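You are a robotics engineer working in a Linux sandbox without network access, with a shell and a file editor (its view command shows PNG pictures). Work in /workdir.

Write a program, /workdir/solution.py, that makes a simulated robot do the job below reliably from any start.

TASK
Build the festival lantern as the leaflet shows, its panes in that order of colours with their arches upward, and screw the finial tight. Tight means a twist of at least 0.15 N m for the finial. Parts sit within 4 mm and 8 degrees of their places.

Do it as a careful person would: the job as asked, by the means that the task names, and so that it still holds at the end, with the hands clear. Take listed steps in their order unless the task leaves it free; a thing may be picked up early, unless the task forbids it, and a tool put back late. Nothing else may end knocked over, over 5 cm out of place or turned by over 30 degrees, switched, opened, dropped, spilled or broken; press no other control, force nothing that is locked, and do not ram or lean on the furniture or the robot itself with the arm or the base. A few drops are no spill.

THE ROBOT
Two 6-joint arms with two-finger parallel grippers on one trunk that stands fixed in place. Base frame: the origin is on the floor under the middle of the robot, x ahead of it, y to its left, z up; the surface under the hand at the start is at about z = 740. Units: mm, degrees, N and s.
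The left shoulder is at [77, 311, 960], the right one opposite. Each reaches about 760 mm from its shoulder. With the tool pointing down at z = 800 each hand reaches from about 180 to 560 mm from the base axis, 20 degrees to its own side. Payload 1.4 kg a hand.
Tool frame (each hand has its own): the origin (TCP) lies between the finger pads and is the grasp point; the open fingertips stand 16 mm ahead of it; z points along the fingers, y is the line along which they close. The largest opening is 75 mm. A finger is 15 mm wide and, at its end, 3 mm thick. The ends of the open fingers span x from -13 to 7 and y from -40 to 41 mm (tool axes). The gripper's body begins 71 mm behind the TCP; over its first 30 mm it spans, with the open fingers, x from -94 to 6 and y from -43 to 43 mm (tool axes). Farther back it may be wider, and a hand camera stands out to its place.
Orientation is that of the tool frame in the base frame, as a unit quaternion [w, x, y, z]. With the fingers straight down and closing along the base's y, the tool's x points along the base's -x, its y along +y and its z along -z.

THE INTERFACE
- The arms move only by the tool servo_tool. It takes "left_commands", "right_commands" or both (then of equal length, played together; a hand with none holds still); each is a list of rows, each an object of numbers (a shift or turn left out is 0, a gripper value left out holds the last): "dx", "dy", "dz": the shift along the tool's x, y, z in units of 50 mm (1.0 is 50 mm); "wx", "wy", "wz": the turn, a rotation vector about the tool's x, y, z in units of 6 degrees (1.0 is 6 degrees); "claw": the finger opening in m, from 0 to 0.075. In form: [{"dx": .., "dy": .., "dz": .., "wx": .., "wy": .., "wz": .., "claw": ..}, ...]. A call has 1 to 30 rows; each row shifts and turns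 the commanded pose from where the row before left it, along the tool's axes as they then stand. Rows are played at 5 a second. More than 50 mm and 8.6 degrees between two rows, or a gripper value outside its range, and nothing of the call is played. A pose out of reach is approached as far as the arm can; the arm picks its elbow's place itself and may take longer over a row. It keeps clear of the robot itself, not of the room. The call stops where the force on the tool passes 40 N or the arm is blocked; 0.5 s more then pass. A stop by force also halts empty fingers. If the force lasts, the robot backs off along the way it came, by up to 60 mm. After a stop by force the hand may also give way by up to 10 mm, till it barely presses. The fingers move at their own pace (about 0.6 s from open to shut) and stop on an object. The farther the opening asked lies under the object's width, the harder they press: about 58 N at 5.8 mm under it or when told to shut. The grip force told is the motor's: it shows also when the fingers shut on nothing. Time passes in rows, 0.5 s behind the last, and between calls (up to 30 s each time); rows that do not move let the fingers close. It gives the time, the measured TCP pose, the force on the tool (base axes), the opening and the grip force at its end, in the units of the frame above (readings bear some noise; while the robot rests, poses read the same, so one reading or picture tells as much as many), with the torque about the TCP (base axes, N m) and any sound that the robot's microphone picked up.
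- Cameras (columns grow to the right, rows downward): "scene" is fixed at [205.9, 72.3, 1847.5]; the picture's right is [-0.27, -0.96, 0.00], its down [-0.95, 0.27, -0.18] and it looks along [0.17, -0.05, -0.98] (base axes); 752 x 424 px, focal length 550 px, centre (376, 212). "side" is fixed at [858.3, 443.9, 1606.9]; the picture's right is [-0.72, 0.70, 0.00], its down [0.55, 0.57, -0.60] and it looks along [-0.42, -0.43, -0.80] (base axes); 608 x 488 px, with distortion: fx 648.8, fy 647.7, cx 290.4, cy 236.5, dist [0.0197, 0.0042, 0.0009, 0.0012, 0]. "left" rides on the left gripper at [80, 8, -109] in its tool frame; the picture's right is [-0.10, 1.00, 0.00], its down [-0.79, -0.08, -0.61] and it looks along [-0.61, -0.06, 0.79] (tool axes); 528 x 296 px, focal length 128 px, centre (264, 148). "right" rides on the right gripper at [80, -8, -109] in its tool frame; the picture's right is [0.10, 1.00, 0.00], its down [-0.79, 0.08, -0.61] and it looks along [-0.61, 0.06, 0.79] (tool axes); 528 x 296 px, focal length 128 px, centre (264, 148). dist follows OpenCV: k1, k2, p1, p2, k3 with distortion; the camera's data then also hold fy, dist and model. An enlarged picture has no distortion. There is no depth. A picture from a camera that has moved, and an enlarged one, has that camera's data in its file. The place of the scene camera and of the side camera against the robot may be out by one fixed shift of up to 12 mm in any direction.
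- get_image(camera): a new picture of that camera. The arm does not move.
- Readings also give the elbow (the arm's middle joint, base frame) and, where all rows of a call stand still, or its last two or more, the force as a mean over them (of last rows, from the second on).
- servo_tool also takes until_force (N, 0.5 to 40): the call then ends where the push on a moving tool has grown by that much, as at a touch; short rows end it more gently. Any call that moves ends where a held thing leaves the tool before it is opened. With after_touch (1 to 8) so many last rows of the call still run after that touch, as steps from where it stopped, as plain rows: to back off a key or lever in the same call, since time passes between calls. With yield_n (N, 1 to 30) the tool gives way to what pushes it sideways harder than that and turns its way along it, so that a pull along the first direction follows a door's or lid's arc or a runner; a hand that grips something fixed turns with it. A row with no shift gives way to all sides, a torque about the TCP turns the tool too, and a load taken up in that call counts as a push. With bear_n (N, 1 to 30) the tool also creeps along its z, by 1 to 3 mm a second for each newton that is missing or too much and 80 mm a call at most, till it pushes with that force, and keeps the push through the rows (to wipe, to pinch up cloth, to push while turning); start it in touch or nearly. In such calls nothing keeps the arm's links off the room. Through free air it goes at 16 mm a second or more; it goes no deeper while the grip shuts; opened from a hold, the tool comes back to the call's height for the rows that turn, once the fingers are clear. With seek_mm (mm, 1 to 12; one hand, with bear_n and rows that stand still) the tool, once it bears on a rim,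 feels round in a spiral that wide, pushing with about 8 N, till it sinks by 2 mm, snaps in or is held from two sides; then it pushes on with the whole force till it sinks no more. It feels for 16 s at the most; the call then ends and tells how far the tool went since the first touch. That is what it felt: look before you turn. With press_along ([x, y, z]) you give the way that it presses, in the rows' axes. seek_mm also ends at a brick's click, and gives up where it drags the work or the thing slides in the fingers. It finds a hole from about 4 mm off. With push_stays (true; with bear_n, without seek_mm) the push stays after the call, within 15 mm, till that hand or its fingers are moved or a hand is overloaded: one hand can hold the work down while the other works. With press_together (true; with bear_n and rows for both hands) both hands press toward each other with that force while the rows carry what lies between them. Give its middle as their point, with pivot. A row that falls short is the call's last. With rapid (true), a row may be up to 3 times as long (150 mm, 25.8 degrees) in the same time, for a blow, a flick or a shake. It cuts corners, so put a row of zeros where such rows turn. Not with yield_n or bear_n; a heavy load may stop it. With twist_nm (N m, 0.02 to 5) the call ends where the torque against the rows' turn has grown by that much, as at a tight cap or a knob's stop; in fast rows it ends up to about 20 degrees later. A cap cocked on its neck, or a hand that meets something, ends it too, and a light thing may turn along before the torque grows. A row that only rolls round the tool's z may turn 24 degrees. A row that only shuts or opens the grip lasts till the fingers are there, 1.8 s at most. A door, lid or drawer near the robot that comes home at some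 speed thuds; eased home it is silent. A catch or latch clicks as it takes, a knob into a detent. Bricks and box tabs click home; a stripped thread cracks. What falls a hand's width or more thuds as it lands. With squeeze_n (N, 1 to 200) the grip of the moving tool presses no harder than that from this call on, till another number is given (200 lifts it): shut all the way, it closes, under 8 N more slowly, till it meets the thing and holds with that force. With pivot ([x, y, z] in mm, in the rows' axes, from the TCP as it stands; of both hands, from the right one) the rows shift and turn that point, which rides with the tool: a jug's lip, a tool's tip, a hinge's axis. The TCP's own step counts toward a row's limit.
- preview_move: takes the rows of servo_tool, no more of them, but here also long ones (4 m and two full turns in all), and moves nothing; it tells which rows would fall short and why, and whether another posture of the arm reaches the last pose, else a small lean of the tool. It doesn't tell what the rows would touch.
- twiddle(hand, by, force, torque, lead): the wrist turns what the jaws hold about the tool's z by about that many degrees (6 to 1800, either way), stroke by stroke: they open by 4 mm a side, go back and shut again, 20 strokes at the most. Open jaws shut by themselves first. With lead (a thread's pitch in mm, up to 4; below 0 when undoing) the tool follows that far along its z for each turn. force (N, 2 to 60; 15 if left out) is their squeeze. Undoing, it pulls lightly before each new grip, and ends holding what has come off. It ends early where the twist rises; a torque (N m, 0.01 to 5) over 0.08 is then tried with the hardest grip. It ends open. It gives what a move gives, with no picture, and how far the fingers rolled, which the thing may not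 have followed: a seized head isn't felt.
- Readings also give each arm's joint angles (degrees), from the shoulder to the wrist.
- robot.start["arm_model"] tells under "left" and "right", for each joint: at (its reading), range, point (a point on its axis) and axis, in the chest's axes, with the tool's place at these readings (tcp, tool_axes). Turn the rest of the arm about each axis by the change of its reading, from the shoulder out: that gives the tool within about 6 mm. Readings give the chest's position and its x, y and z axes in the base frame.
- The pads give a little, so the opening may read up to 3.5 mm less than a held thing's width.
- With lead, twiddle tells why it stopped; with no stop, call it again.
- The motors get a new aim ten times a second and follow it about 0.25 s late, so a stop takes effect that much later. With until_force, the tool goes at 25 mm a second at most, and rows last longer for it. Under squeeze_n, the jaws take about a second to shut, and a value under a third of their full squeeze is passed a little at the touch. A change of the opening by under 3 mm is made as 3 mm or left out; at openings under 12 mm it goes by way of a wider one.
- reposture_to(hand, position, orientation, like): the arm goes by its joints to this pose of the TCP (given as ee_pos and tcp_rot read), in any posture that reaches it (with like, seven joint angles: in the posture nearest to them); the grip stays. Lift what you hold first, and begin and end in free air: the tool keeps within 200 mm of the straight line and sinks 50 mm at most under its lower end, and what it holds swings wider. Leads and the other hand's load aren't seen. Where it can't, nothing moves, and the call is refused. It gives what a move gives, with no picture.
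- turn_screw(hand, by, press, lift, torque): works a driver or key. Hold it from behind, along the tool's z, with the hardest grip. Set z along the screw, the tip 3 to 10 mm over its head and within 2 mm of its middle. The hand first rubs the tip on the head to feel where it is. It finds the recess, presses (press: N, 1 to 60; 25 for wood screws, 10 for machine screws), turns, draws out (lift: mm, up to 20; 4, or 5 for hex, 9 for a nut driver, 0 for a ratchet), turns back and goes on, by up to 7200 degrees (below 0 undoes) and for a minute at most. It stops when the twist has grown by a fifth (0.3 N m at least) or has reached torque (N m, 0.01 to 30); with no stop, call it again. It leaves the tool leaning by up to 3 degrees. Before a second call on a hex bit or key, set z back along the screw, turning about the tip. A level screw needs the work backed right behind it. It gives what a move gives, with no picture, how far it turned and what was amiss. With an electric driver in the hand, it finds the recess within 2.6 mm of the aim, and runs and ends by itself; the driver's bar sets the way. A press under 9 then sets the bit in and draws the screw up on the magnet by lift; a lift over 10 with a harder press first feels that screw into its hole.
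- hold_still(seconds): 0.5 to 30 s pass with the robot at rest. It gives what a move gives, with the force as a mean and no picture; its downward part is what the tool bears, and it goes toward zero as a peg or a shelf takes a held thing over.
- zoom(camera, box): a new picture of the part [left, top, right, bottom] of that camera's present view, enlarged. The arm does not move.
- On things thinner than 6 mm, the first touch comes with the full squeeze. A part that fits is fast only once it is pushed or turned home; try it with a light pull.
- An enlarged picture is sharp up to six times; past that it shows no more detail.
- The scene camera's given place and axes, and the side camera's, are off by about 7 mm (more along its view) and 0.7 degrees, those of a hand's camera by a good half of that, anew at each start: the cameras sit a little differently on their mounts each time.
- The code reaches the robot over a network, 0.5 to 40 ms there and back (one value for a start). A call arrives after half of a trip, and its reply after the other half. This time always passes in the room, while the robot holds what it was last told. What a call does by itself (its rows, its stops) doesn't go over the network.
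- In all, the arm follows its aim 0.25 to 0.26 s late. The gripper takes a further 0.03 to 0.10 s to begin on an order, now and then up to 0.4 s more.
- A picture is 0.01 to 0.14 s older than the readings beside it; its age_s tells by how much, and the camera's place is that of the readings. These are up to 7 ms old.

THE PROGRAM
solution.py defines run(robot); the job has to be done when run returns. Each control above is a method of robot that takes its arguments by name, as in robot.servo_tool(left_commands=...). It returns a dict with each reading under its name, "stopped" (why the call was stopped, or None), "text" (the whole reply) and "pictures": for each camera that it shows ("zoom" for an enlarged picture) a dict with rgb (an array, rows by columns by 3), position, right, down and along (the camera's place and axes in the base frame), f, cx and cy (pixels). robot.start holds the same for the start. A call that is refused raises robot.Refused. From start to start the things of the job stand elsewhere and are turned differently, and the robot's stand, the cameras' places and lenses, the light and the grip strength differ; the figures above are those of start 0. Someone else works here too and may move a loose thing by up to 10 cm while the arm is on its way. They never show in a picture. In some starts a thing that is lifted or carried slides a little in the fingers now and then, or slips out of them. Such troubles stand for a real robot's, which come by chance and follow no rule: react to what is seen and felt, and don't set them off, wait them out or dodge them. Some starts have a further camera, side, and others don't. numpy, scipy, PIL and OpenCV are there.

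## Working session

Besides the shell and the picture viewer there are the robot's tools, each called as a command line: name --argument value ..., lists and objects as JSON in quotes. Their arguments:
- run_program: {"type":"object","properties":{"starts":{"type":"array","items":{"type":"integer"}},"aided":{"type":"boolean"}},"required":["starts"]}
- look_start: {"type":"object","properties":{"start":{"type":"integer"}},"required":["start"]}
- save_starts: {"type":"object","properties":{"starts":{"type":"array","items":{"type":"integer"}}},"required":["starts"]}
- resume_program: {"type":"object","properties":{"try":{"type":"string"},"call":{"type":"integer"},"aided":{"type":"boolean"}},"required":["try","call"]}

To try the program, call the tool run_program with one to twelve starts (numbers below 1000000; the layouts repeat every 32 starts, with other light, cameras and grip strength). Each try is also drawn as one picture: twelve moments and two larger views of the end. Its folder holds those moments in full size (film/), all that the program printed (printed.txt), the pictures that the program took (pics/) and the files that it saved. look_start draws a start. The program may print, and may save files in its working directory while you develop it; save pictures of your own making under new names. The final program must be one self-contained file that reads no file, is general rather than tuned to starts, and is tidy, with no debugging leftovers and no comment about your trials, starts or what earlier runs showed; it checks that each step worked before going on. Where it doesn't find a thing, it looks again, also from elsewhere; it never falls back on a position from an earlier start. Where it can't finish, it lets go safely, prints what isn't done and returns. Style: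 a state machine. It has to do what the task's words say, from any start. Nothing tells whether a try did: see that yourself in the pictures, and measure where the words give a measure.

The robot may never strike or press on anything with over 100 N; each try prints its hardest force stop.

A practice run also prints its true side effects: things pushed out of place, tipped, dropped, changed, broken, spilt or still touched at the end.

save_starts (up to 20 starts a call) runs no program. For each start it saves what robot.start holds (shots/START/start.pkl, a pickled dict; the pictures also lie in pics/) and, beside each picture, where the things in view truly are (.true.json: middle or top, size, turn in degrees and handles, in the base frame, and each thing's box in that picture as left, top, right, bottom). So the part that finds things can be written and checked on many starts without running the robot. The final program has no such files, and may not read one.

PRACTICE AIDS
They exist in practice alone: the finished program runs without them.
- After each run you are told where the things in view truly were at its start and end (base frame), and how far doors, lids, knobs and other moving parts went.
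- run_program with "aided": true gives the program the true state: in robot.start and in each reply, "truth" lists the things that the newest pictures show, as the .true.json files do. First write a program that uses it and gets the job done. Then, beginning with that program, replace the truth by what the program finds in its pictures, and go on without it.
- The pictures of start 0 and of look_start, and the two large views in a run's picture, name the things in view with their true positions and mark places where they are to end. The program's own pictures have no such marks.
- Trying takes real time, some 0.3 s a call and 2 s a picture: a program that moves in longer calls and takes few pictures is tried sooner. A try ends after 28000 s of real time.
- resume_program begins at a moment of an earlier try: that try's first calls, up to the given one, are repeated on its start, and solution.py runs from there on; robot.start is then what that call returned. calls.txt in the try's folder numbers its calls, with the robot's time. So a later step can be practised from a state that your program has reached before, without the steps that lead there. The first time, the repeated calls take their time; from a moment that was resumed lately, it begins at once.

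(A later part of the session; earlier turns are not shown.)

```bash
cd /workdir && wc -l src/*.py && cat build.sh
```

```text
    21 src/a_head.py
   100 src/b2_colours.py
   118 src/b_geom.py
   154 src/c_solids.py
   197 src/d_vision.py
    84 src/e_kit.py
    56 src/f_linkage.py
   367 src/g_find.py
   236 src/h_arm.py
    78 src/i_room.py
   424 src/j_plan.py
   727 src/k_job.py
  2562 total
#!/bin/bash
# build.sh [extra files | checkpoint.pkl]: dev build ; build.sh final : final build
cd /workdir
if [ "$1" = final ]; then cat $(ls src/*.py | LC_ALL=C sort) > solution.py; else
cat $(ls src/*.py | LC_ALL=C sort) devlog.py > solution.py
for f in "$@"; do case $f in *.pkl) echo "_CK = '$(base64 -w0 $f)'" >> solution.py;; *) cat $f >> solution.py;; esac; done
fi
python3 -m py_compile solution.py && wc -l solution.py
```

```bash
cd /workdir && cat src/k_job.py
```

```text
# ---------------------------------------------------------------------------- the job

class State(enum.Enum):
    (SURVEY, CHOOSE, EXAMINE, PLAN, FETCH, CARRY, FIT, RELEASE, CHECK, THREAD, REACH, REGRIP, RUN_DOWN, TIGHTEN,
     RECOVER, SEARCH, NUDGE, FINISH, GIVE_UP, END) = range(20)


@dataclasses.dataclass(eq=False)
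class Step:
    """What the leaflet asks for at one spot, and the part that sits there."""
    name: str
    spot: Spot
    part: Part = None
    delays: int = 0     # how often it has been left for later

    @property
    def turn(self):
        """Sorts the steps as the leaflet does, and among pillars or panes puts those last that have been left."""
        kind = 'pane' if self.name in PANE_COLOURS else self.name
        return ('holder', 'candle', 'pillar', 'pane', 'ring', 'dome', 'bead', 'finial').index(kind), self.delays


def leaflet(room, shoulder):
    """The steps in the leaflet's order. Among pillars and among panes, those farthest from a shoulder come first."""
    def far_first(steps):
        return sorted(steps, key=lambda step: -norm(step.spot.T[:2, 3] - shoulder[:2]))

    base, kit = room.base, {part.name: part for part in room.parts}
    pillars = [Step('pillar', Spot(pose(polar(SOCKET_RADIUS, angle, FLOOR_Z)), 12, 0.2, base)) for angle in range(30, 360, 60)]
    panes = [Step(PANE_COLOURS[angle // 60 % 3], Spot(spun(angle, polar(SLOT_RADIUS, angle, FLOOR_Z)), 12, 0.4, base,
                                                      [[15 * UP, polar(aside, angle, 19)] for aside in (18, -18)]))
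             for angle in range(0, 360, 60)]
    return [Step('holder', Spot(pose(FLOOR_Z * UP), 4.4, 0.5, base)),
            Step('candle', Spot(pose(8 * UP), 8, 0.5, kit['holder'])),
            *far_first(pillars), *far_first(panes),
            Step('ring', Spot(pose(106 * UP), 16, 1.5, base)),
            Step('dome', Spot(pose(5 * UP), 7, 1.2, kit['ring'])),
            Step('bead', Spot(pose(68 * UP), 22, 0.4, kit['dome'])),
            Step('finial', Spot(pose(88.6 * UP), 0, 0.3, kit['dome']))]


class Job:
    LOOSE = ('dome', 'ring', 'candle', 'holder', 'bead', 'finial')
    PATIENCE = 14   # how many setbacks one step may have
    SEATED = 82.5   # the finial's height on the dome when it is down on the bead
    TIGHT = 0.24    # N m: what the leaflet asks for, and a share for the joints' friction
    LIGHT_PUSH, FIRM_PUSH = 6.0, 22.0   # N: they keep the dome from turning along with the finial
    SEAT_PUSH = 3.5     # N: it keeps a pillar down in its socket while the fingers let go

    def __init__(self, robot):
        self.robot = robot
        self.arms = [Arm(robot, side) for side in ('left', 'right')]
        self.overhead = Eye(robot, 'scene')
        self.room = self.steps = self.step = self.part = None
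        self.arm = self.witness = None          # the arm that works, and the other one if it looks on
        self.take = self.put = self.asides = None
        self.doubtful, self.blanks = [], []     # parts that have to be looked for, and places where one was not found
        self.setbacks = self.misfits = self.progress = 0
        self.hold = self.ends = None            # how the hand holds the finial, and how far it can swing round it
        self.angle, self.trim, self.heights, self.dragged = 0.0, np.zeros(3), [], False

    def run(self, state=State.SURVEY):
        last_resort = {State.GIVE_UP: State.FINISH, State.FINISH: State.END}
        while state is not State.END:
            if self.setbacks > self.PATIENCE and state not in last_resort:
                state = State.GIVE_UP
            try:
                state = getattr(self, state.name.lower())()
            except (Setback, self.robot.Refused, ArithmeticError, ValueError) as setback:
                print(f'Setback: {setback}')
                self.setbacks += 1
                state = last_resort.get(state, State.RECOVER)

    # looking

    def scene(self, *without):
        return self.room.scene(*without) + [body for arm in self.arms for body in (arm.tool, arm.eye.body)]

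    def onlookers(self, arm, point):
        """The arms whose cameras have a near view of a point: this one, and the other if it watches the lantern."""
        return [arm] + [self.witness] * (self.witness not in (None, arm) and norm(point[:2]) < 130)

    def observe(self, arm, focus, radius, parts=None, coarse=False, wobble=1.0):
        """Looks through the hands' cameras, and corrects the poses of the hands and of some parts."""
        parts, base = parts or {}, self.room.base
        doubt, scene, onlookers = arm.doubt(wobble), self.scene(), self.onlookers(arm, focus)
        marks = self.room.fixtures + [part for part in self.room.parts if part.steady and part not in parts]
        views = [arm.eye.look()] + [each.eye.zoom(focus, radius) for each in onlookers]
        pixels = math.sqrt(np.trace(doubt[:3, :3])) + 3 * math.sqrt(np.trace(doubt[3:, 3:]))
        Match(views[:1], scene, {arm.tool: doubt}, [each for each in (24, 16, 10, 6) if each < 3 * pixels] + [4], marks)
        if coarse:
            Match(views[1:], scene, parts, [20, 14, 9], list(parts), 4.0)
        if Match(views[:1], scene, {base: [1, 1, 0.01, 0.01, 0.01, 1]}, [4], [base]).support()[1] < 0.6:
            Match(views[:1], scene, {base: [15, 15, 0.01, 0.01, 0.01, 8]}, [24, 16, 10, 6, 4], [base])
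        free = {arm.tool: doubt, base: [0.5, 0.5, 0.01, 0.01, 0.01, 0.3], **parts}
        free.update({each.tool: [0.2, 0.2, 0.2, 0.04, 0.04, 0.04] for each in onlookers[1:]})
        match = Match(views, scene, free, [7, 5, 4], marks + list(parts))
        arm.learn(arm.tool.T, match.doubt(arm.tool))
        return views, match

    def calibrate(self, arm):
        """Finds where a hand's camera sits, from the fingertips, and gets a first idea of the arm's faults."""
        for place, tilt, swing in (((370, 200, 960), 25, 0), ((400, 130, 930), 35, 25), ((380, 200, 920), 15, -20)):
            self.travel(arm, self.posture(arm, place, tilt, swing), 50)
            if not arm.ready:
                self.observe(arm, arm.tool.T[:3, 3], 100)
                tips = Body('fingertips', arm.tool.solids[2::3], parent=arm.tool)
                view = arm.eye.zoom(carry(arm.tool.T, [-10, 0, 0]), 42)
                Match([view], self.scene(), {arm.eye.body: [3.5, 3.5, 3.5, 0.35, 0.35, 0.35]},
                      [24, 16, 10, 6, 4], [tips], 3.0)
                arm.forget()
                arm.ready = True
            self.observe(arm, np.zeros(3), 110)

    def sight(self, part, shift):
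        """Looks at a resting part that may be off by so much."""
        if part.steady:
            doubt = part.doubt((0.25, 0.25, 0.1), 0.6, about=np.zeros(3))
        elif part.perched:
            doubt = part.doubt((shift, shift, 0.4), 0.6, 1.5)
        else:
            doubt = part.doubt((shift, shift, 0.25), 0.15, 2 * shift)
        views, match = self.observe(self.arm, part.centre, part.radius + 22 + 3 * shift, {part: doubt}, shift >= 3)
        others = self.scene(part)
        if belied(part, views[1], others) if part.steady else not borne_out(part, match, views[1:], others):
            raise Setback(f'the {part.name} is not where it was')

    def watch(self, wobble=1.0):
        """Looks at the part in the hand, and at what it goes onto. Gives its shift from its seat."""
        arm, part, bearer, before = self.arm, self.part, self.put.spot.parent, self.part.T
        onlookers = self.onlookers(arm, part.centre)
        parts = {part: part.doubt_in_hand(1.2 * len(onlookers))}
        while isinstance(bearer, Part) and norm(part.world[:3, 3] - self.put.seat[:3, 3]) < 60:
            parts[bearer] = bearer.doubt((0.7, 0.7, 0.1), 0.1)
            bearer = bearer.parent
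        _, match = self.observe(arm, part.world[:3, 3], max(40, 0.8 * part.radius + 15), parts, wobble=wobble)
        if not arm.grips(self.put.grip.width):
            raise Setback(f'the {part.name} has left the fingers')
        faint = part.name == 'bead' or (self.put.grip.width < 10 and len(onlookers) == 1)   # white on white, or edge on
        if not faint and (match.support(part)[1] < 0.6 or part.slide_from(before) > 2):
            views = [each.eye.zoom(part.centre, part.radius + 25) for each in onlookers]
            if not find_in_hand(views, part, self.scene(part), before):
                raise Setback(f'the {part.name} is not to be seen in the hand')
            if part.slide_from(before) > 7:
                raise Setback(f'the {part.name} has slid in the fingers')
        return part.world[:3, 3] - self.put.seat[:3, 3]

    def lift(self):
        """How high the highest point of the held part's foot is over its seat."""
        height = self.watch(2)[2]
        return height + self.part.half_width * norm(np.cross(self.part.world[:3, 2], self.put.seat[:3, 2]))

    def take_stock(self, view):
        """Notes the parts that a view does not show where they ought to be, as far as a hand can still get at them."""
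        roofed = any(step.part for step in self.steps if step.name == 'ring')
        for part in self.room.parts:
            covered = (roofed and part.parent) or any(other.parent is part for other in self.room.parts)
            if not covered and part not in self.doubtful and belied(part, view, self.scene(part)):
                self.doubtful.append(part)

    def overview(self):
        """Enlarged pictures of the table from above, with the arms out of the way."""
        for arm in self.arms:
            self.park(arm)
        self.overhead.look()
        middles = (-40, 230), (-40, -60), (-40, -350), (190, -350), (190, 150), (-40, -560)
        return [self.overhead.zoom((x, y, 20), 215) for x, y in middles]

    def vantages(self):
        """Further sets of pictures of the table, from the hands' cameras in one place after another."""
        for arm, place in itertools.product(self.arms[::-1], ((430, 130, 1020), (450, 400, 1000), (300, 150, 1020))):
            self.employ(arm)
            self.travel(arm, self.posture(arm, place, 15), 75)
            self.observe(arm, np.zeros(3), 110, wobble=3)
            x, y, _ = arm.eye.body.world[:3, 3]
            yield [arm.eye.zoom((x + ahead, y + aside, 0), 130) for ahead in (20, 220) for aside in (-110, 110)]

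    def locate(self, part, overview):
        """Searches the whole table for a part."""
        ruled_out = [a for a, b in itertools.combinations(self.blanks, 2) if norm(a - b) < 15]
        for views in itertools.chain([overview], self.vantages()):
            if find_part(views, part, self.scene(part), ruled_out):
                return
        self.blanks = []
        raise Setback(f'the {part.name} is not to be seen')

    # moving

    def posture(self, arm, place, tilt, swing=0):
        """The joint angles for a place in the robot's frame (on the arm's own side), with the hand tilted outward."""
        place = np.multiply(place, [1, arm.outward, 1])
        rotation = turn([0, 0, heading(place - arm.linkage.root) - swing * arm.outward]) @ DOWN @ turn([0, -tilt, 0])
        return arm.linkage.solve(pose(place, rotation)) + arm.faults[:6]

    def partner(self, arm):
        return self.arms[arm is self.arms[0]]

    def travel(self, arm, joints, gap=None):
        way = route(self.room, arm, joints, arm.gap if gap is None else max(gap, arm.gap))
        if arm is self.arm and self.witness and arm.distance(way, self.witness) < ELBOW_ROOM:
            self.park(self.witness)
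        arm.follow(way, gap)

    def park(self, arm):
        joints = self.posture(arm, (190, 500, 1000), 0)
        if arm is self.witness:
            self.witness = None
        if np.abs(joints - arm.joints).max() > 6:
            self.travel(arm, joints)

    def employ(self, arm):
        """Makes an arm the one that works."""
        for each in self.arms:
            if not each.ready:
                self.park(self.partner(each))
                self.calibrate(each)
        if arm is not self.arm:
            self.park(self.partner(arm))
            self.arm, self.witness = arm, None

    def post_witness(self):
        """Brings the other hand's camera to where it sees the work from the side."""
        other = self.partner(self.arm)
        joints = None if self.witness else lookout(self.room, other, self.arm)
        if joints is not None:
            self.travel(other, joints, 75)
            for wobble in (3, 1):
                self.observe(other, np.zeros(3), 110, wobble=wobble)
            self.witness = other

    def bring(self, shift, free=True, push=0.0):
        """Moves the held part to a shift from its seat. The hand turns only where that is worth it."""
        arm, goal = self.arm, shifted(self.put.seat, shift)
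        if not free or apart(goal, self.part.world)[1] < 0.8:
            arm.glide(shifted(arm.tool.T, (goal - self.part.world)[:3, 3]), 4, free, push)
        else:
            arm.glide(goal @ inverse(self.part.T), 4, free, push)

    def steer(self, shift, within):
        """Brings the held part to a shift from its seat, and corrects it by sight."""
        for _ in range(7):
            self.bring(shift)
            off = self.watch(2) - shift
            if norm(off[:2]) < within and abs(off[2]) < 2:
                break

    def restance(self, stance, spot, grip=None):
        stance = Planner(self.room, self.arms, self.part, True).stance(stance.arm, grip or stance.grip, spot)
        if not stance:
            raise Setback(f'the hand has no room for the {self.part.name}')
        return stance

    def source(self, part):
        """The spot that a part is taken from."""
        spot = self.step.spot
        if norm(part.world[:3, 3] - spot.world[:3, 3]) < spot.mouth + 5:
            return Spot(part.world, spot.mouth, ways=spot.ways if spot.slot else None)
        standing = part.name in PANE_COLOURS + ('pillar',) and part.world[2, 2] > 0.9
        return Spot(part.world, 12 * standing, swivels=part.name == 'pillar' and abs(part.world[2, 2]) < 0.5)

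    def holding(self):
        """The grip as it truly is."""
        return dataclasses.replace(self.put.grip, T=inverse(self.part.T))

    def book(self, spot):
        """Notes that the part sits at a spot."""
        part = self.part
        part.T = spot.nearest(part)
        doubt = part.doubt((spot.play, spot.play, 0.1), 0.15, 1, np.zeros(3))
        views, _ = self.observe(self.arm, part.centre, part.radius + 20, {part: doubt})
        part.steady, part.known, part.perched = True, True, False
        part.attach(spot.parent)
        for step in self.steps:
            if step.spot is spot:
                step.part = part
        self.take_stock(views[0])

    def unbook(self, part):
        """Notes that it is no longer sure where a part is."""
        part.attach(None)
        part.steady = part.known = False
        for step in self.steps:
            if step.part is part:
                step.part = None

    def open_spots(self, part):
        """The spots in the lantern and the stands that would take a part."""
< truncated lines 290-389 >
...rt = parts[0]
            return State.NUDGE
        _, self.take, self.put = best
        self.part.T, self.misfits = guise, 0
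        return State.FETCH

    def fetch(self):
        arm, part, grip = self.take.arm, self.part, self.take.grip
        self.employ(arm)
        near = arm.joints_for(shifted(self.take.tool, self.take.back))
        above = raised(arm, near, 40)
        self.travel(arm, near if above is None else above, self.take.opening)
        self.sight(part, 5 if part.steady else 3)
        take = self.take = self.restance(self.take, self.source(part))
        self.travel(arm, arm.joints_for(shifted(take.tool, take.back)))
        hold = take.offset @ grip.T
        self.sight(part, 1.5)
        for _ in range(6):
            arm.glide(part.world @ hold)
            self.sight(part, 1)
            off = to_step(inverse(part.world @ hold) @ arm.tool.T)
            if abs(off[1]) < 0.8 and norm(off[:3]) < (1.1 if grip.edgewise else 1.8):
                break
        if grip.scrape:
            arm.glide(shifted(part.world @ hold, -2.5 * UP), 4, False)
        arm.shut(grip.squeeze)
        if not arm.grips(grip.width):
            arm.open(take.opening)
            arm.glide(shifted(arm.tool.T, take.back))
            raise Setback(f'the fingers have missed the {part.name}')
        part.T = part.T @ take.offset
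        part.attach(arm.tool)
        part.T = part.pinched(part.T, inverse(grip.T))
        arm.load, part.steady, part.perched, part.known = part, False, False, False
        start = arm.tool.T
        for shift in take.way:
            arm.glide(shifted(start, shift), 5, shift is take.way[-1])
        self.watch()
        return State.CARRY

    def carry(self):
        put = self.put = self.restance(self.put, self.put.spot, self.holding())
        self.travel(self.arm, self.arm.joints_for(shifted(put.tool, put.way[-1])))
        if put.spot.parent:
            self.post_witness()
        self.watch()
        return State.FIT

    def fit(self):
        put = self.put
        mouth = put.spot.mouth - put.short
        trial = max(mouth - 4, 0)
        if put.spot.slot:
            self.steer(put.way[-1], 1.0)
        for _ in range(6):
            aside = next(self.asides) if mouth else 0
            sight = unit((self.part.world - self.arm.eye.body.world)[:3, 3] * [1, 1, 0])
            self.steer(put.way[0] + aside * sight, 0.9 if put.spot.parent or mouth else 3)
            if not mouth:
                break
            self.bring(trial * UP + aside * sight, False)
            if self.lift() < (trial + mouth) / 2 + 0.4:
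                break
        else:
            self.misfits += 1
            raise Setback(f'the {self.part.name} does not go in')
        if self.part.name == 'pillar' and mouth:
            self.bring(-0.7 * UP, False, self.SEAT_PUSH)
        elif not put.short:
            self.bring(-1.8 * UP * (put.seat[2, 3] < 50), False)
        if mouth and not put.short and self.lift() > 2.8:
            self.misfits += 1
            raise Setback(f'the {self.part.name} does not go home')
        return State.RELEASE

    def straighten(self):
        """Stands a seated pillar upright, for one that is let go leaning rocks and may jump from its socket."""
        arm, part, seat = self.arm, self.part, self.put.seat[:3, 3]
        for _ in range(5):
            held = carry(part.world, 70 * UP)
            part.attach(None)
            part.T = pose(seat, swing_onto(part.T[:3, 2], held - seat) @ part.T[:3, :3])
            self.observe(arm, part.centre, part.radius + 10, {part: part.doubt((0.25, 0.25, 0.15), 2, 0.1, np.zeros(3))}, wobble=2)
            axis, rotation = part.T[:3, 2], part.T[:3, :3]
            part.attach(arm.tool)
            if angle_between(axis, UP) < 0.8:
                break
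            arm.glide(pose(seat - 0.7 * UP, swing_onto(axis, UP) @ rotation) @ inverse(part.T), 4, False, self.SEAT_PUSH)

    def sway(self):
        """How far the roof stands off the middle of the base."""
        ring = next(part for part in self.room.parts if part.name == 'ring')
        return (ring.world - self.room.base.world)[:3, 3] * [1, 1, 0]

    def unsway(self):
        """Moves the hand till it no longer holds the roof aside, which makes the pillars lean."""
        for _ in range(5):
            if norm(self.sway()) < 1.8:
                break
            self.arm.glide(shifted(self.arm.tool.T, -self.sway()), 4, False)
            self.watch(2)

    def release(self):
        arm, part, put = self.arm, self.part, self.put
        if part.name == 'finial' and put.spot is self.step.spot:
            return State.THREAD
        if part.name == 'pillar' and put.spot.mouth:
            self.straighten()
        if put.seat[2, 3] > 50:
            self.unsway()
        arm.load = None
        part.attach(None)
        part.T = put.spot.nearest(part)
        arm.open(put.opening)
        arm.glide(shifted(arm.tool.T, put.back), 8)
        return State.CHECK

    def check(self):
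        part, spot = self.part, self.put.spot
        self.setbacks += 0.5 * (spot is not self.step.spot)
        if not spot.mouth:
            return State.EXAMINE
        views, match = self.observe(self.arm, part.centre, part.radius + 20, {part: part.doubt((1, 1, 2), 4)}, wobble=3)
        if not (borne_out(part, match, views[1:], self.scene(part)) and spot.holds(part)):
            part.T = spot.world
            raise Setback(f'the {part.name} does not sit in its place')
        self.book(spot)
        return State.CHOOSE

    def stroke(self, angles, push=0.0, free=False):
        """Swings the hand through these angles about the lantern's axis, ending with this push."""
        centre = self.room.base.world[:3, 3] * [1, 1, 0] + self.part.world[2, 3] * UP + self.trim
        way = self.arm.joints_for(np.array([spun(angle, centre) @ self.hold for angle in angles]))
        self.arm.follow(list(way), free=free, push=push)
        self.angle = angles[-1]

    def swing(self, goal, push=0.0, free=False):
        self.stroke(np.linspace(self.angle, goal, math.ceil(abs(goal - self.angle) / 6 + 0.01) + 1)[1:], push, free)

    def watch_roof(self):
        """Looks at the finial on its stud, and at how the roof is swayed and twisted. Tells whether the finial shows."""
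        finial = self.part
        dome, ring = finial.parent, finial.parent.parent
        finial.T = pose(finial.T[2, 3] * UP)
        parts = {finial: finial.doubt((0.3, 0.3, 0.8), 0.5), dome: dome.doubt((0.4, 0.4, 0.1), 0.1),
                 ring: ring.doubt((1.2, 1.2, 0.1), 0.1, 2.5)}
        return self.observe(self.arm, finial.world[:3, 3] - 15 * UP, 60, parts, wobble=2)[1].shows(finial)

    def centre_roof(self):
        """Looks, and trims the hand's way so that it does not hold the roof aside."""
        self.watch_roof()
        self.trim = self.trim - 0.6 * self.sway()

    def twist(self):
        """How far the roof is turned against the base."""
        return wrap(heading(self.part.parent.parent.T[:3, 0]), 60)

    def ease(self):
        """Lets the roof come back to the middle and square, takes the push off and opens the fingers."""
        for _ in range(6):
            if self.twist() > -2.5:
                break
            self.swing(self.angle + min(5, -self.twist()), self.arm.push)
            self.centre_roof()
        self.trim = np.zeros(3)
        for _ in range(4):
            self.stroke([self.angle] * math.ceil(self.arm.push / 3 + 1))
            self.centre_roof()
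            if norm(self.sway()) < 2.2:
                break
        self.arm.open(STROKE_OPENING)
        self.trim = np.zeros(3)

    def thread(self):
        """Starts the thread, in the grip that has brought the finial."""
        arm, part, dome = self.arm, self.part, self.put.spot.parent
        self.park(self.partner(arm))
        self.hold = pose(rotation=swing_onto(part.world[:3, 2], UP) @ part.world[:3, :3]) @ inverse(part.T)
        self.angle, self.trim = 0.0, (dome.world - self.room.base.world)[:3, 3] * [1, 1, 0]
        low, high = swing_range(self.room, arm, self.put.seat[:3, 3], self.hold, self.LIGHT_PUSH)
        self.stroke([0, 0], self.LIGHT_PUSH / 2)
        self.swing(np.clip(low + 60, 0, high), self.LIGHT_PUSH / 2)
        self.swing(low, self.LIGHT_PUSH)
        self.stroke([low] * 2)
        if norm(self.watch(2)[:2]) > 2 or angle_between(part.world[:3, 2], UP) > 8:
            self.swing(high)
            raise Setback('the finial has not caught the thread')
        self.unsway()
        arm.load, self.heights, self.dragged = None, [], False
        part.attach(dome)
        arm.open(STROKE_OPENING)
        return State.REACH

    def reach(self):
        """Brings the hand that has the longest stroke to the finial."""
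        self.step_back()
        arms = [self.arm, self.partner(self.arm)]
        arm, self.hold, *self.ends = best_strokes(self.room, arms, self.part.world[:3, 3], self.FIRM_PUSH)
        self.employ(arm)
        self.angle, self.trim = 0.0, np.zeros(3)
        T = pose(self.part.world[:3, 3]) @ self.hold
        self.travel(arm, arm.joints_for(shifted(T, 36 * unit(0.5 * UP - T[:3, 2]))), STROKE_OPENING)
        self.observe(arm, self.part.centre, 60, wobble=3)
        if not self.watch_roof():
            self.part.attach(None)
            raise Setback('the finial is not on its stud')
        arm.glide(pose(self.part.world[:3, 3]) @ self.hold)
        return State.REGRIP

    def step_back(self):
        """Takes the open hand away from the finial."""
        T = self.arm.tool.T
        if norm(T[:3, 3] - self.part.centre) < 30:
            self.arm.glide(shifted(T, 32 * unit(0.5 * UP - T[:3, 2])))

    def regrip(self):
        arm, part = self.arm, self.part
        if len(self.heights) > 50:
            return State.GIVE_UP
        self.swing(self.ends[1], free=True)
        for _ in range(4):
            if not self.watch_roof():
                raise Setback('the finial is not to be seen')
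            goal = spun(self.angle, part.world[:3, 3]) @ self.hold
            if apart(arm.tool.T, goal)[0] < 1.8:
                break
            arm.glide(goal)
        self.heights.append(part.T[2, 3])
        down = self.dragged and np.mean(self.heights[-2:]) < self.SEATED + 1.5
        stalled = len(self.heights) > 7 and np.mean(self.heights[-7:-4]) - np.mean(self.heights[-3:]) < 0.4
        arm.shut(45 if down or stalled else 25)
        if not arm.grips(self.put.grip.width):
            raise Setback('the fingers have missed the finial')
        return State.TIGHTEN if down or stalled else State.RUN_DOWN

    def run_down(self):
        self.stroke([self.angle] * 2, self.LIGHT_PUSH)
        self.swing(self.ends[0], self.LIGHT_PUSH)
        self.centre_roof()
        self.dragged = self.twist() < -2
        self.ease()
        return State.REGRIP

    def tighten(self):
        arm, torques = self.arm, [0.0]
        for push in np.linspace(0, self.FIRM_PUSH, 4)[1:]:
            self.stroke([self.angle] * 3, push)
            self.centre_roof()
        while self.angle > self.ends[0] and min(torques[-2:]) < self.TIGHT:
            self.swing(max(self.angle - (12 if torques[-1] < 0.15 else 6), self.ends[0]), self.FIRM_PUSH)
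            self.centre_roof()
            torques.append(arm.twist_about(self.part.world[:3, 3]) * (self.twist() < -1.5))
        self.ease()
        if min(torques[-2:]) < self.TIGHT:
            return State.REGRIP
        print(f'The finial is tight: {np.mean(torques[-2:]):.2f} N m.')
        self.step_back()
        self.step.part = self.part
        return State.CHOOSE

    def recover(self):
        arm, part = self.arm, self.part
        if not self.steps:
            return State.SURVEY
        if not arm or not part:
            return State.CHOOSE
        self.room.mishaps.append(arm.tool.T)
        if part.name == 'finial' and part.rides_on(self.room.base):
            arm.follow([arm.joints] * 4, free=False)
            arm.open(STROKE_OPENING)
            return State.REACH
        if arm.load and not arm.grips(self.put.grip.width):
            arm.load = None
            part.attach(None)
            self.robot.hold_still(seconds=2)
            seats = [each.seat for each in (self.put, self.take) if norm((part.T - each.seat)[:2, 3]) < 12]
            part.T = seats[0] if seats else part.resting(part.centre, part.T[:3, :3])
            return State.EXAMINE if seats else State.SEARCH
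        if arm.load:
            off = part.world[:3, 3] - self.put.seat[:3, 3]
            if norm(off[:2]) < 10 and off[2] < self.put.way[-1][2]:
                start = shifted(arm.tool.T, -off[2] * UP)
                for shift in self.put.way:
                    arm.glide(shifted(start, shift), 5, False)
            return State.PLAN
        return State.EXAMINE

    def search(self):
        """Looks for the part all over the table."""
        self.locate(self.part, self.overview())
        return State.EXAMINE

    def nudge(self):
        """Pushes a part that no hand can take to where one can."""
        part = self.part
        nudge = None if part.steady else Planner(self.room, self.arms, part).best_nudge()
        if not nudge:
            raise Setback(f'no hand can bring the {part.name} to its place')
        arm, start, shift, outcome = nudge
        back = 32 * unit(UP - start[:3, 2])
        self.employ(arm)
        arm.shut(15)
        self.travel(arm, arm.joints_for(shifted(start, back)))
        self.sight(part, 1.5)
        arm.glide(shifted(start, 4 * UP))
        self.observe(arm, part.centre, part.radius + 25)
        arm.glide(start, 4, False)
        arm.glide(shifted(start, shift), 5, False)
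        part.T = outcome
        arm.glide(shifted(arm.tool.T, back - 5 * unit(shift)))
        self.setbacks += 1
        return State.EXAMINE

    def give_up(self):
        """Sets down what the hand holds."""
        arm = self.arm
        if arm and arm.load:
            planner = Planner(self.room, self.arms, self.part)
            put = next(filter(None, (planner.stance(arm, self.holding(), rest) for rest in planner.rests())), None)
            if put:
                self.travel(arm, arm.joints_for(shifted(put.tool, put.way[-1])))
            arm.play([shifted(arm.aim, -10 * k * UP) for k in range(1, 30)], until_force=6)
            arm.load = None
            self.part.attach(None)
        if arm:
            arm.open(min(arm.gap + 14, 75))
            arm.glide(shifted(arm.tool.T, 30 * unit(UP - arm.tool.T[:3, 2])))
        return State.FINISH

    def finish(self):
        missing = [step.name for step in self.steps if step.part is None] if self.steps else ['the whole lantern']
        print('Not done: ' + ', '.join(missing) if missing else 'The lantern is built.')
        for arm in self.arms:
            self.park(arm)
        return State.END


def run(robot):
    Job(robot).run()
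```

```bash
cd /workdir && sed -n 288,392p src/k_job.py
```

```text
    def open_spots(self, part):
        """The spots in the lantern and the stands that would take a part."""
        return [step.spot for step in self.steps if step.name == part.name and not step.part] + free_stands(self.room, part)

    # the states

    def survey(self):
        eye, seen = self.overhead, self.overhead.body.T
        eye.body.T = inverse(find_board(eye.look(), 749)) @ seen
        self.settle_board(seen)
        views = self.overview()
        Match([eye.wide], self.room.scene(), {eye.body: [25, 25, 25, 1.5, 1.5, 1.5]}, [14, 8, 5])
        Match(views, self.room.scene(), {eye.body: [10, 10, 10, 0.6, 0.6, 0.6]}, [6, 4])
        self.settle_board(seen)
        for T in PANE_STANDS:
            panes = [Part(colour, T, True) for colour in PANE_COLOURS]
            self.room.parts.append(max(panes, key=lambda pane: evidence(views[:1], pane, self.room.fixtures)[0]))
        loose = [Part(name) for name in self.LOOSE]
        for part in loose:
            if find_part(views, part, self.scene()):
                self.room.parts.append(part)
        for part in loose:
            if part not in self.room.parts:
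                self.locate(part, [])
                self.room.parts.append(part)
        self.steps = leaflet(self.room, carry(self.arms[0].foot, self.arms[0].linkage.root))
        return State.CHOOSE

    def settle_board(self, seen):
        board = seen @ inverse(self.overhead.body.T)
        board = spun(heading(board[:3, 0]), board[:3, 3])
        self.room = Room(board, find_leaflet(self.overhead.wide))
        self.room.parts = [Part('pillar', T, True) for T in PILLAR_STANDS]
        for arm in self.arms:
            arm.board = board
            arm.locate()

    def choose(self):
        if self.doubtful:
            self.part = self.doubtful.pop(0)
            return State.EXAMINE
        done = sum(step.part is not None for step in self.steps)
        if done > self.progress:
            self.progress, self.setbacks = done, max(0, self.setbacks - 5)
        step = min((step for step in self.steps if step.part is None), key=lambda step: step.turn, default=None)
        if step is not self.step:
            self.step, self.part, self.take, self.misfits = step, None, None, 0
            self.asides, self.room.mishaps = itertools.cycle((0, 0, 1.2, -1.2, 2.2, -2.2)), []
        return State.PLAN if step else State.FINISH

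    def examine(self):
        """Works out from two sides how the part lies."""
        part, views = self.part, []
        self.unbook(part)
        place = part.centre
        arms = sorted(self.arms, key=lambda arm: norm(carry(arm.foot, arm.linkage.root) - place) - 70 * (arm is self.arm))
        arm, posts = max(((arm, viewpoints(self.room, arm, part)) for arm in arms), key=lambda pair: len(pair[1]))
        self.employ(arm)
        for joints in sorted(posts, key=lambda joints: np.abs(joints - arm.joints).max()):
            self.travel(arm, joints)
            views.append(self.observe(arm, place, part.radius + 32, wobble=2)[0][1].kept())
        spots = [spot for spot in self.open_spots(part) if norm(carry(spot.world, part.middle) - place) < 45]
        if not (views and find_near(views, part, self.room.scene(part), [spot.world for spot in spots])):
            self.blanks.append(place)
            self.setbacks += 1
            return State.SEARCH
        part.known, self.blanks = True, []
        for spot in spots:
            if spot.holds(part) and part.name != 'finial':
                self.book(spot)
        return State.CHOOSE

    def plan(self):
        goal = self.step.spot
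        if self.arm and self.arm.load:
            held = dataclasses.replace(self.put, grip=self.holding(), cost=0.0)
            _, _, put = Planner(self.room, self.arms, self.part, True).next_move([held], goal, self.misfits < 2)
            if not put:
                raise Setback(f'the {self.part.name} cannot be put anywhere as it is held')
            self.put = put
            return State.CARRY
        used = [step.part for step in self.steps]
        parts = sorted((part for part in self.room.parts if part.name == self.step.name and part not in used),
                       key=lambda part: part.known + part.steady * (1000 + part.T[0, 3] + 0.1 * part.T[1, 3]))
        if not parts[0].known:
            self.part = parts[0]
            return State.EXAMINE
        best = (np.inf, None, None)
        for k, part in enumerate(part for part in parts if part.known):
            if best[1] and (k > 1 or not self.part.steady):
                break
            for part.T in part.guises():
                planner = Planner(self.room, self.arms, part)
                move = planner.next_move(planner.takes(self.source(part)), goal)
                if move[0] < best[0] - 1:
                    best, self.part, guise = move, part, part.T
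        if best[0] > 3 * DETOUR:
            self.step.delays += 1
            if self.step.delays == 1:
                return State.CHOOSE
        if not best[1]:
            self.part = parts[0]
            return State.NUDGE
        _, self.take, self.put = best
        self.part.T, self.misfits = guise, 0
```

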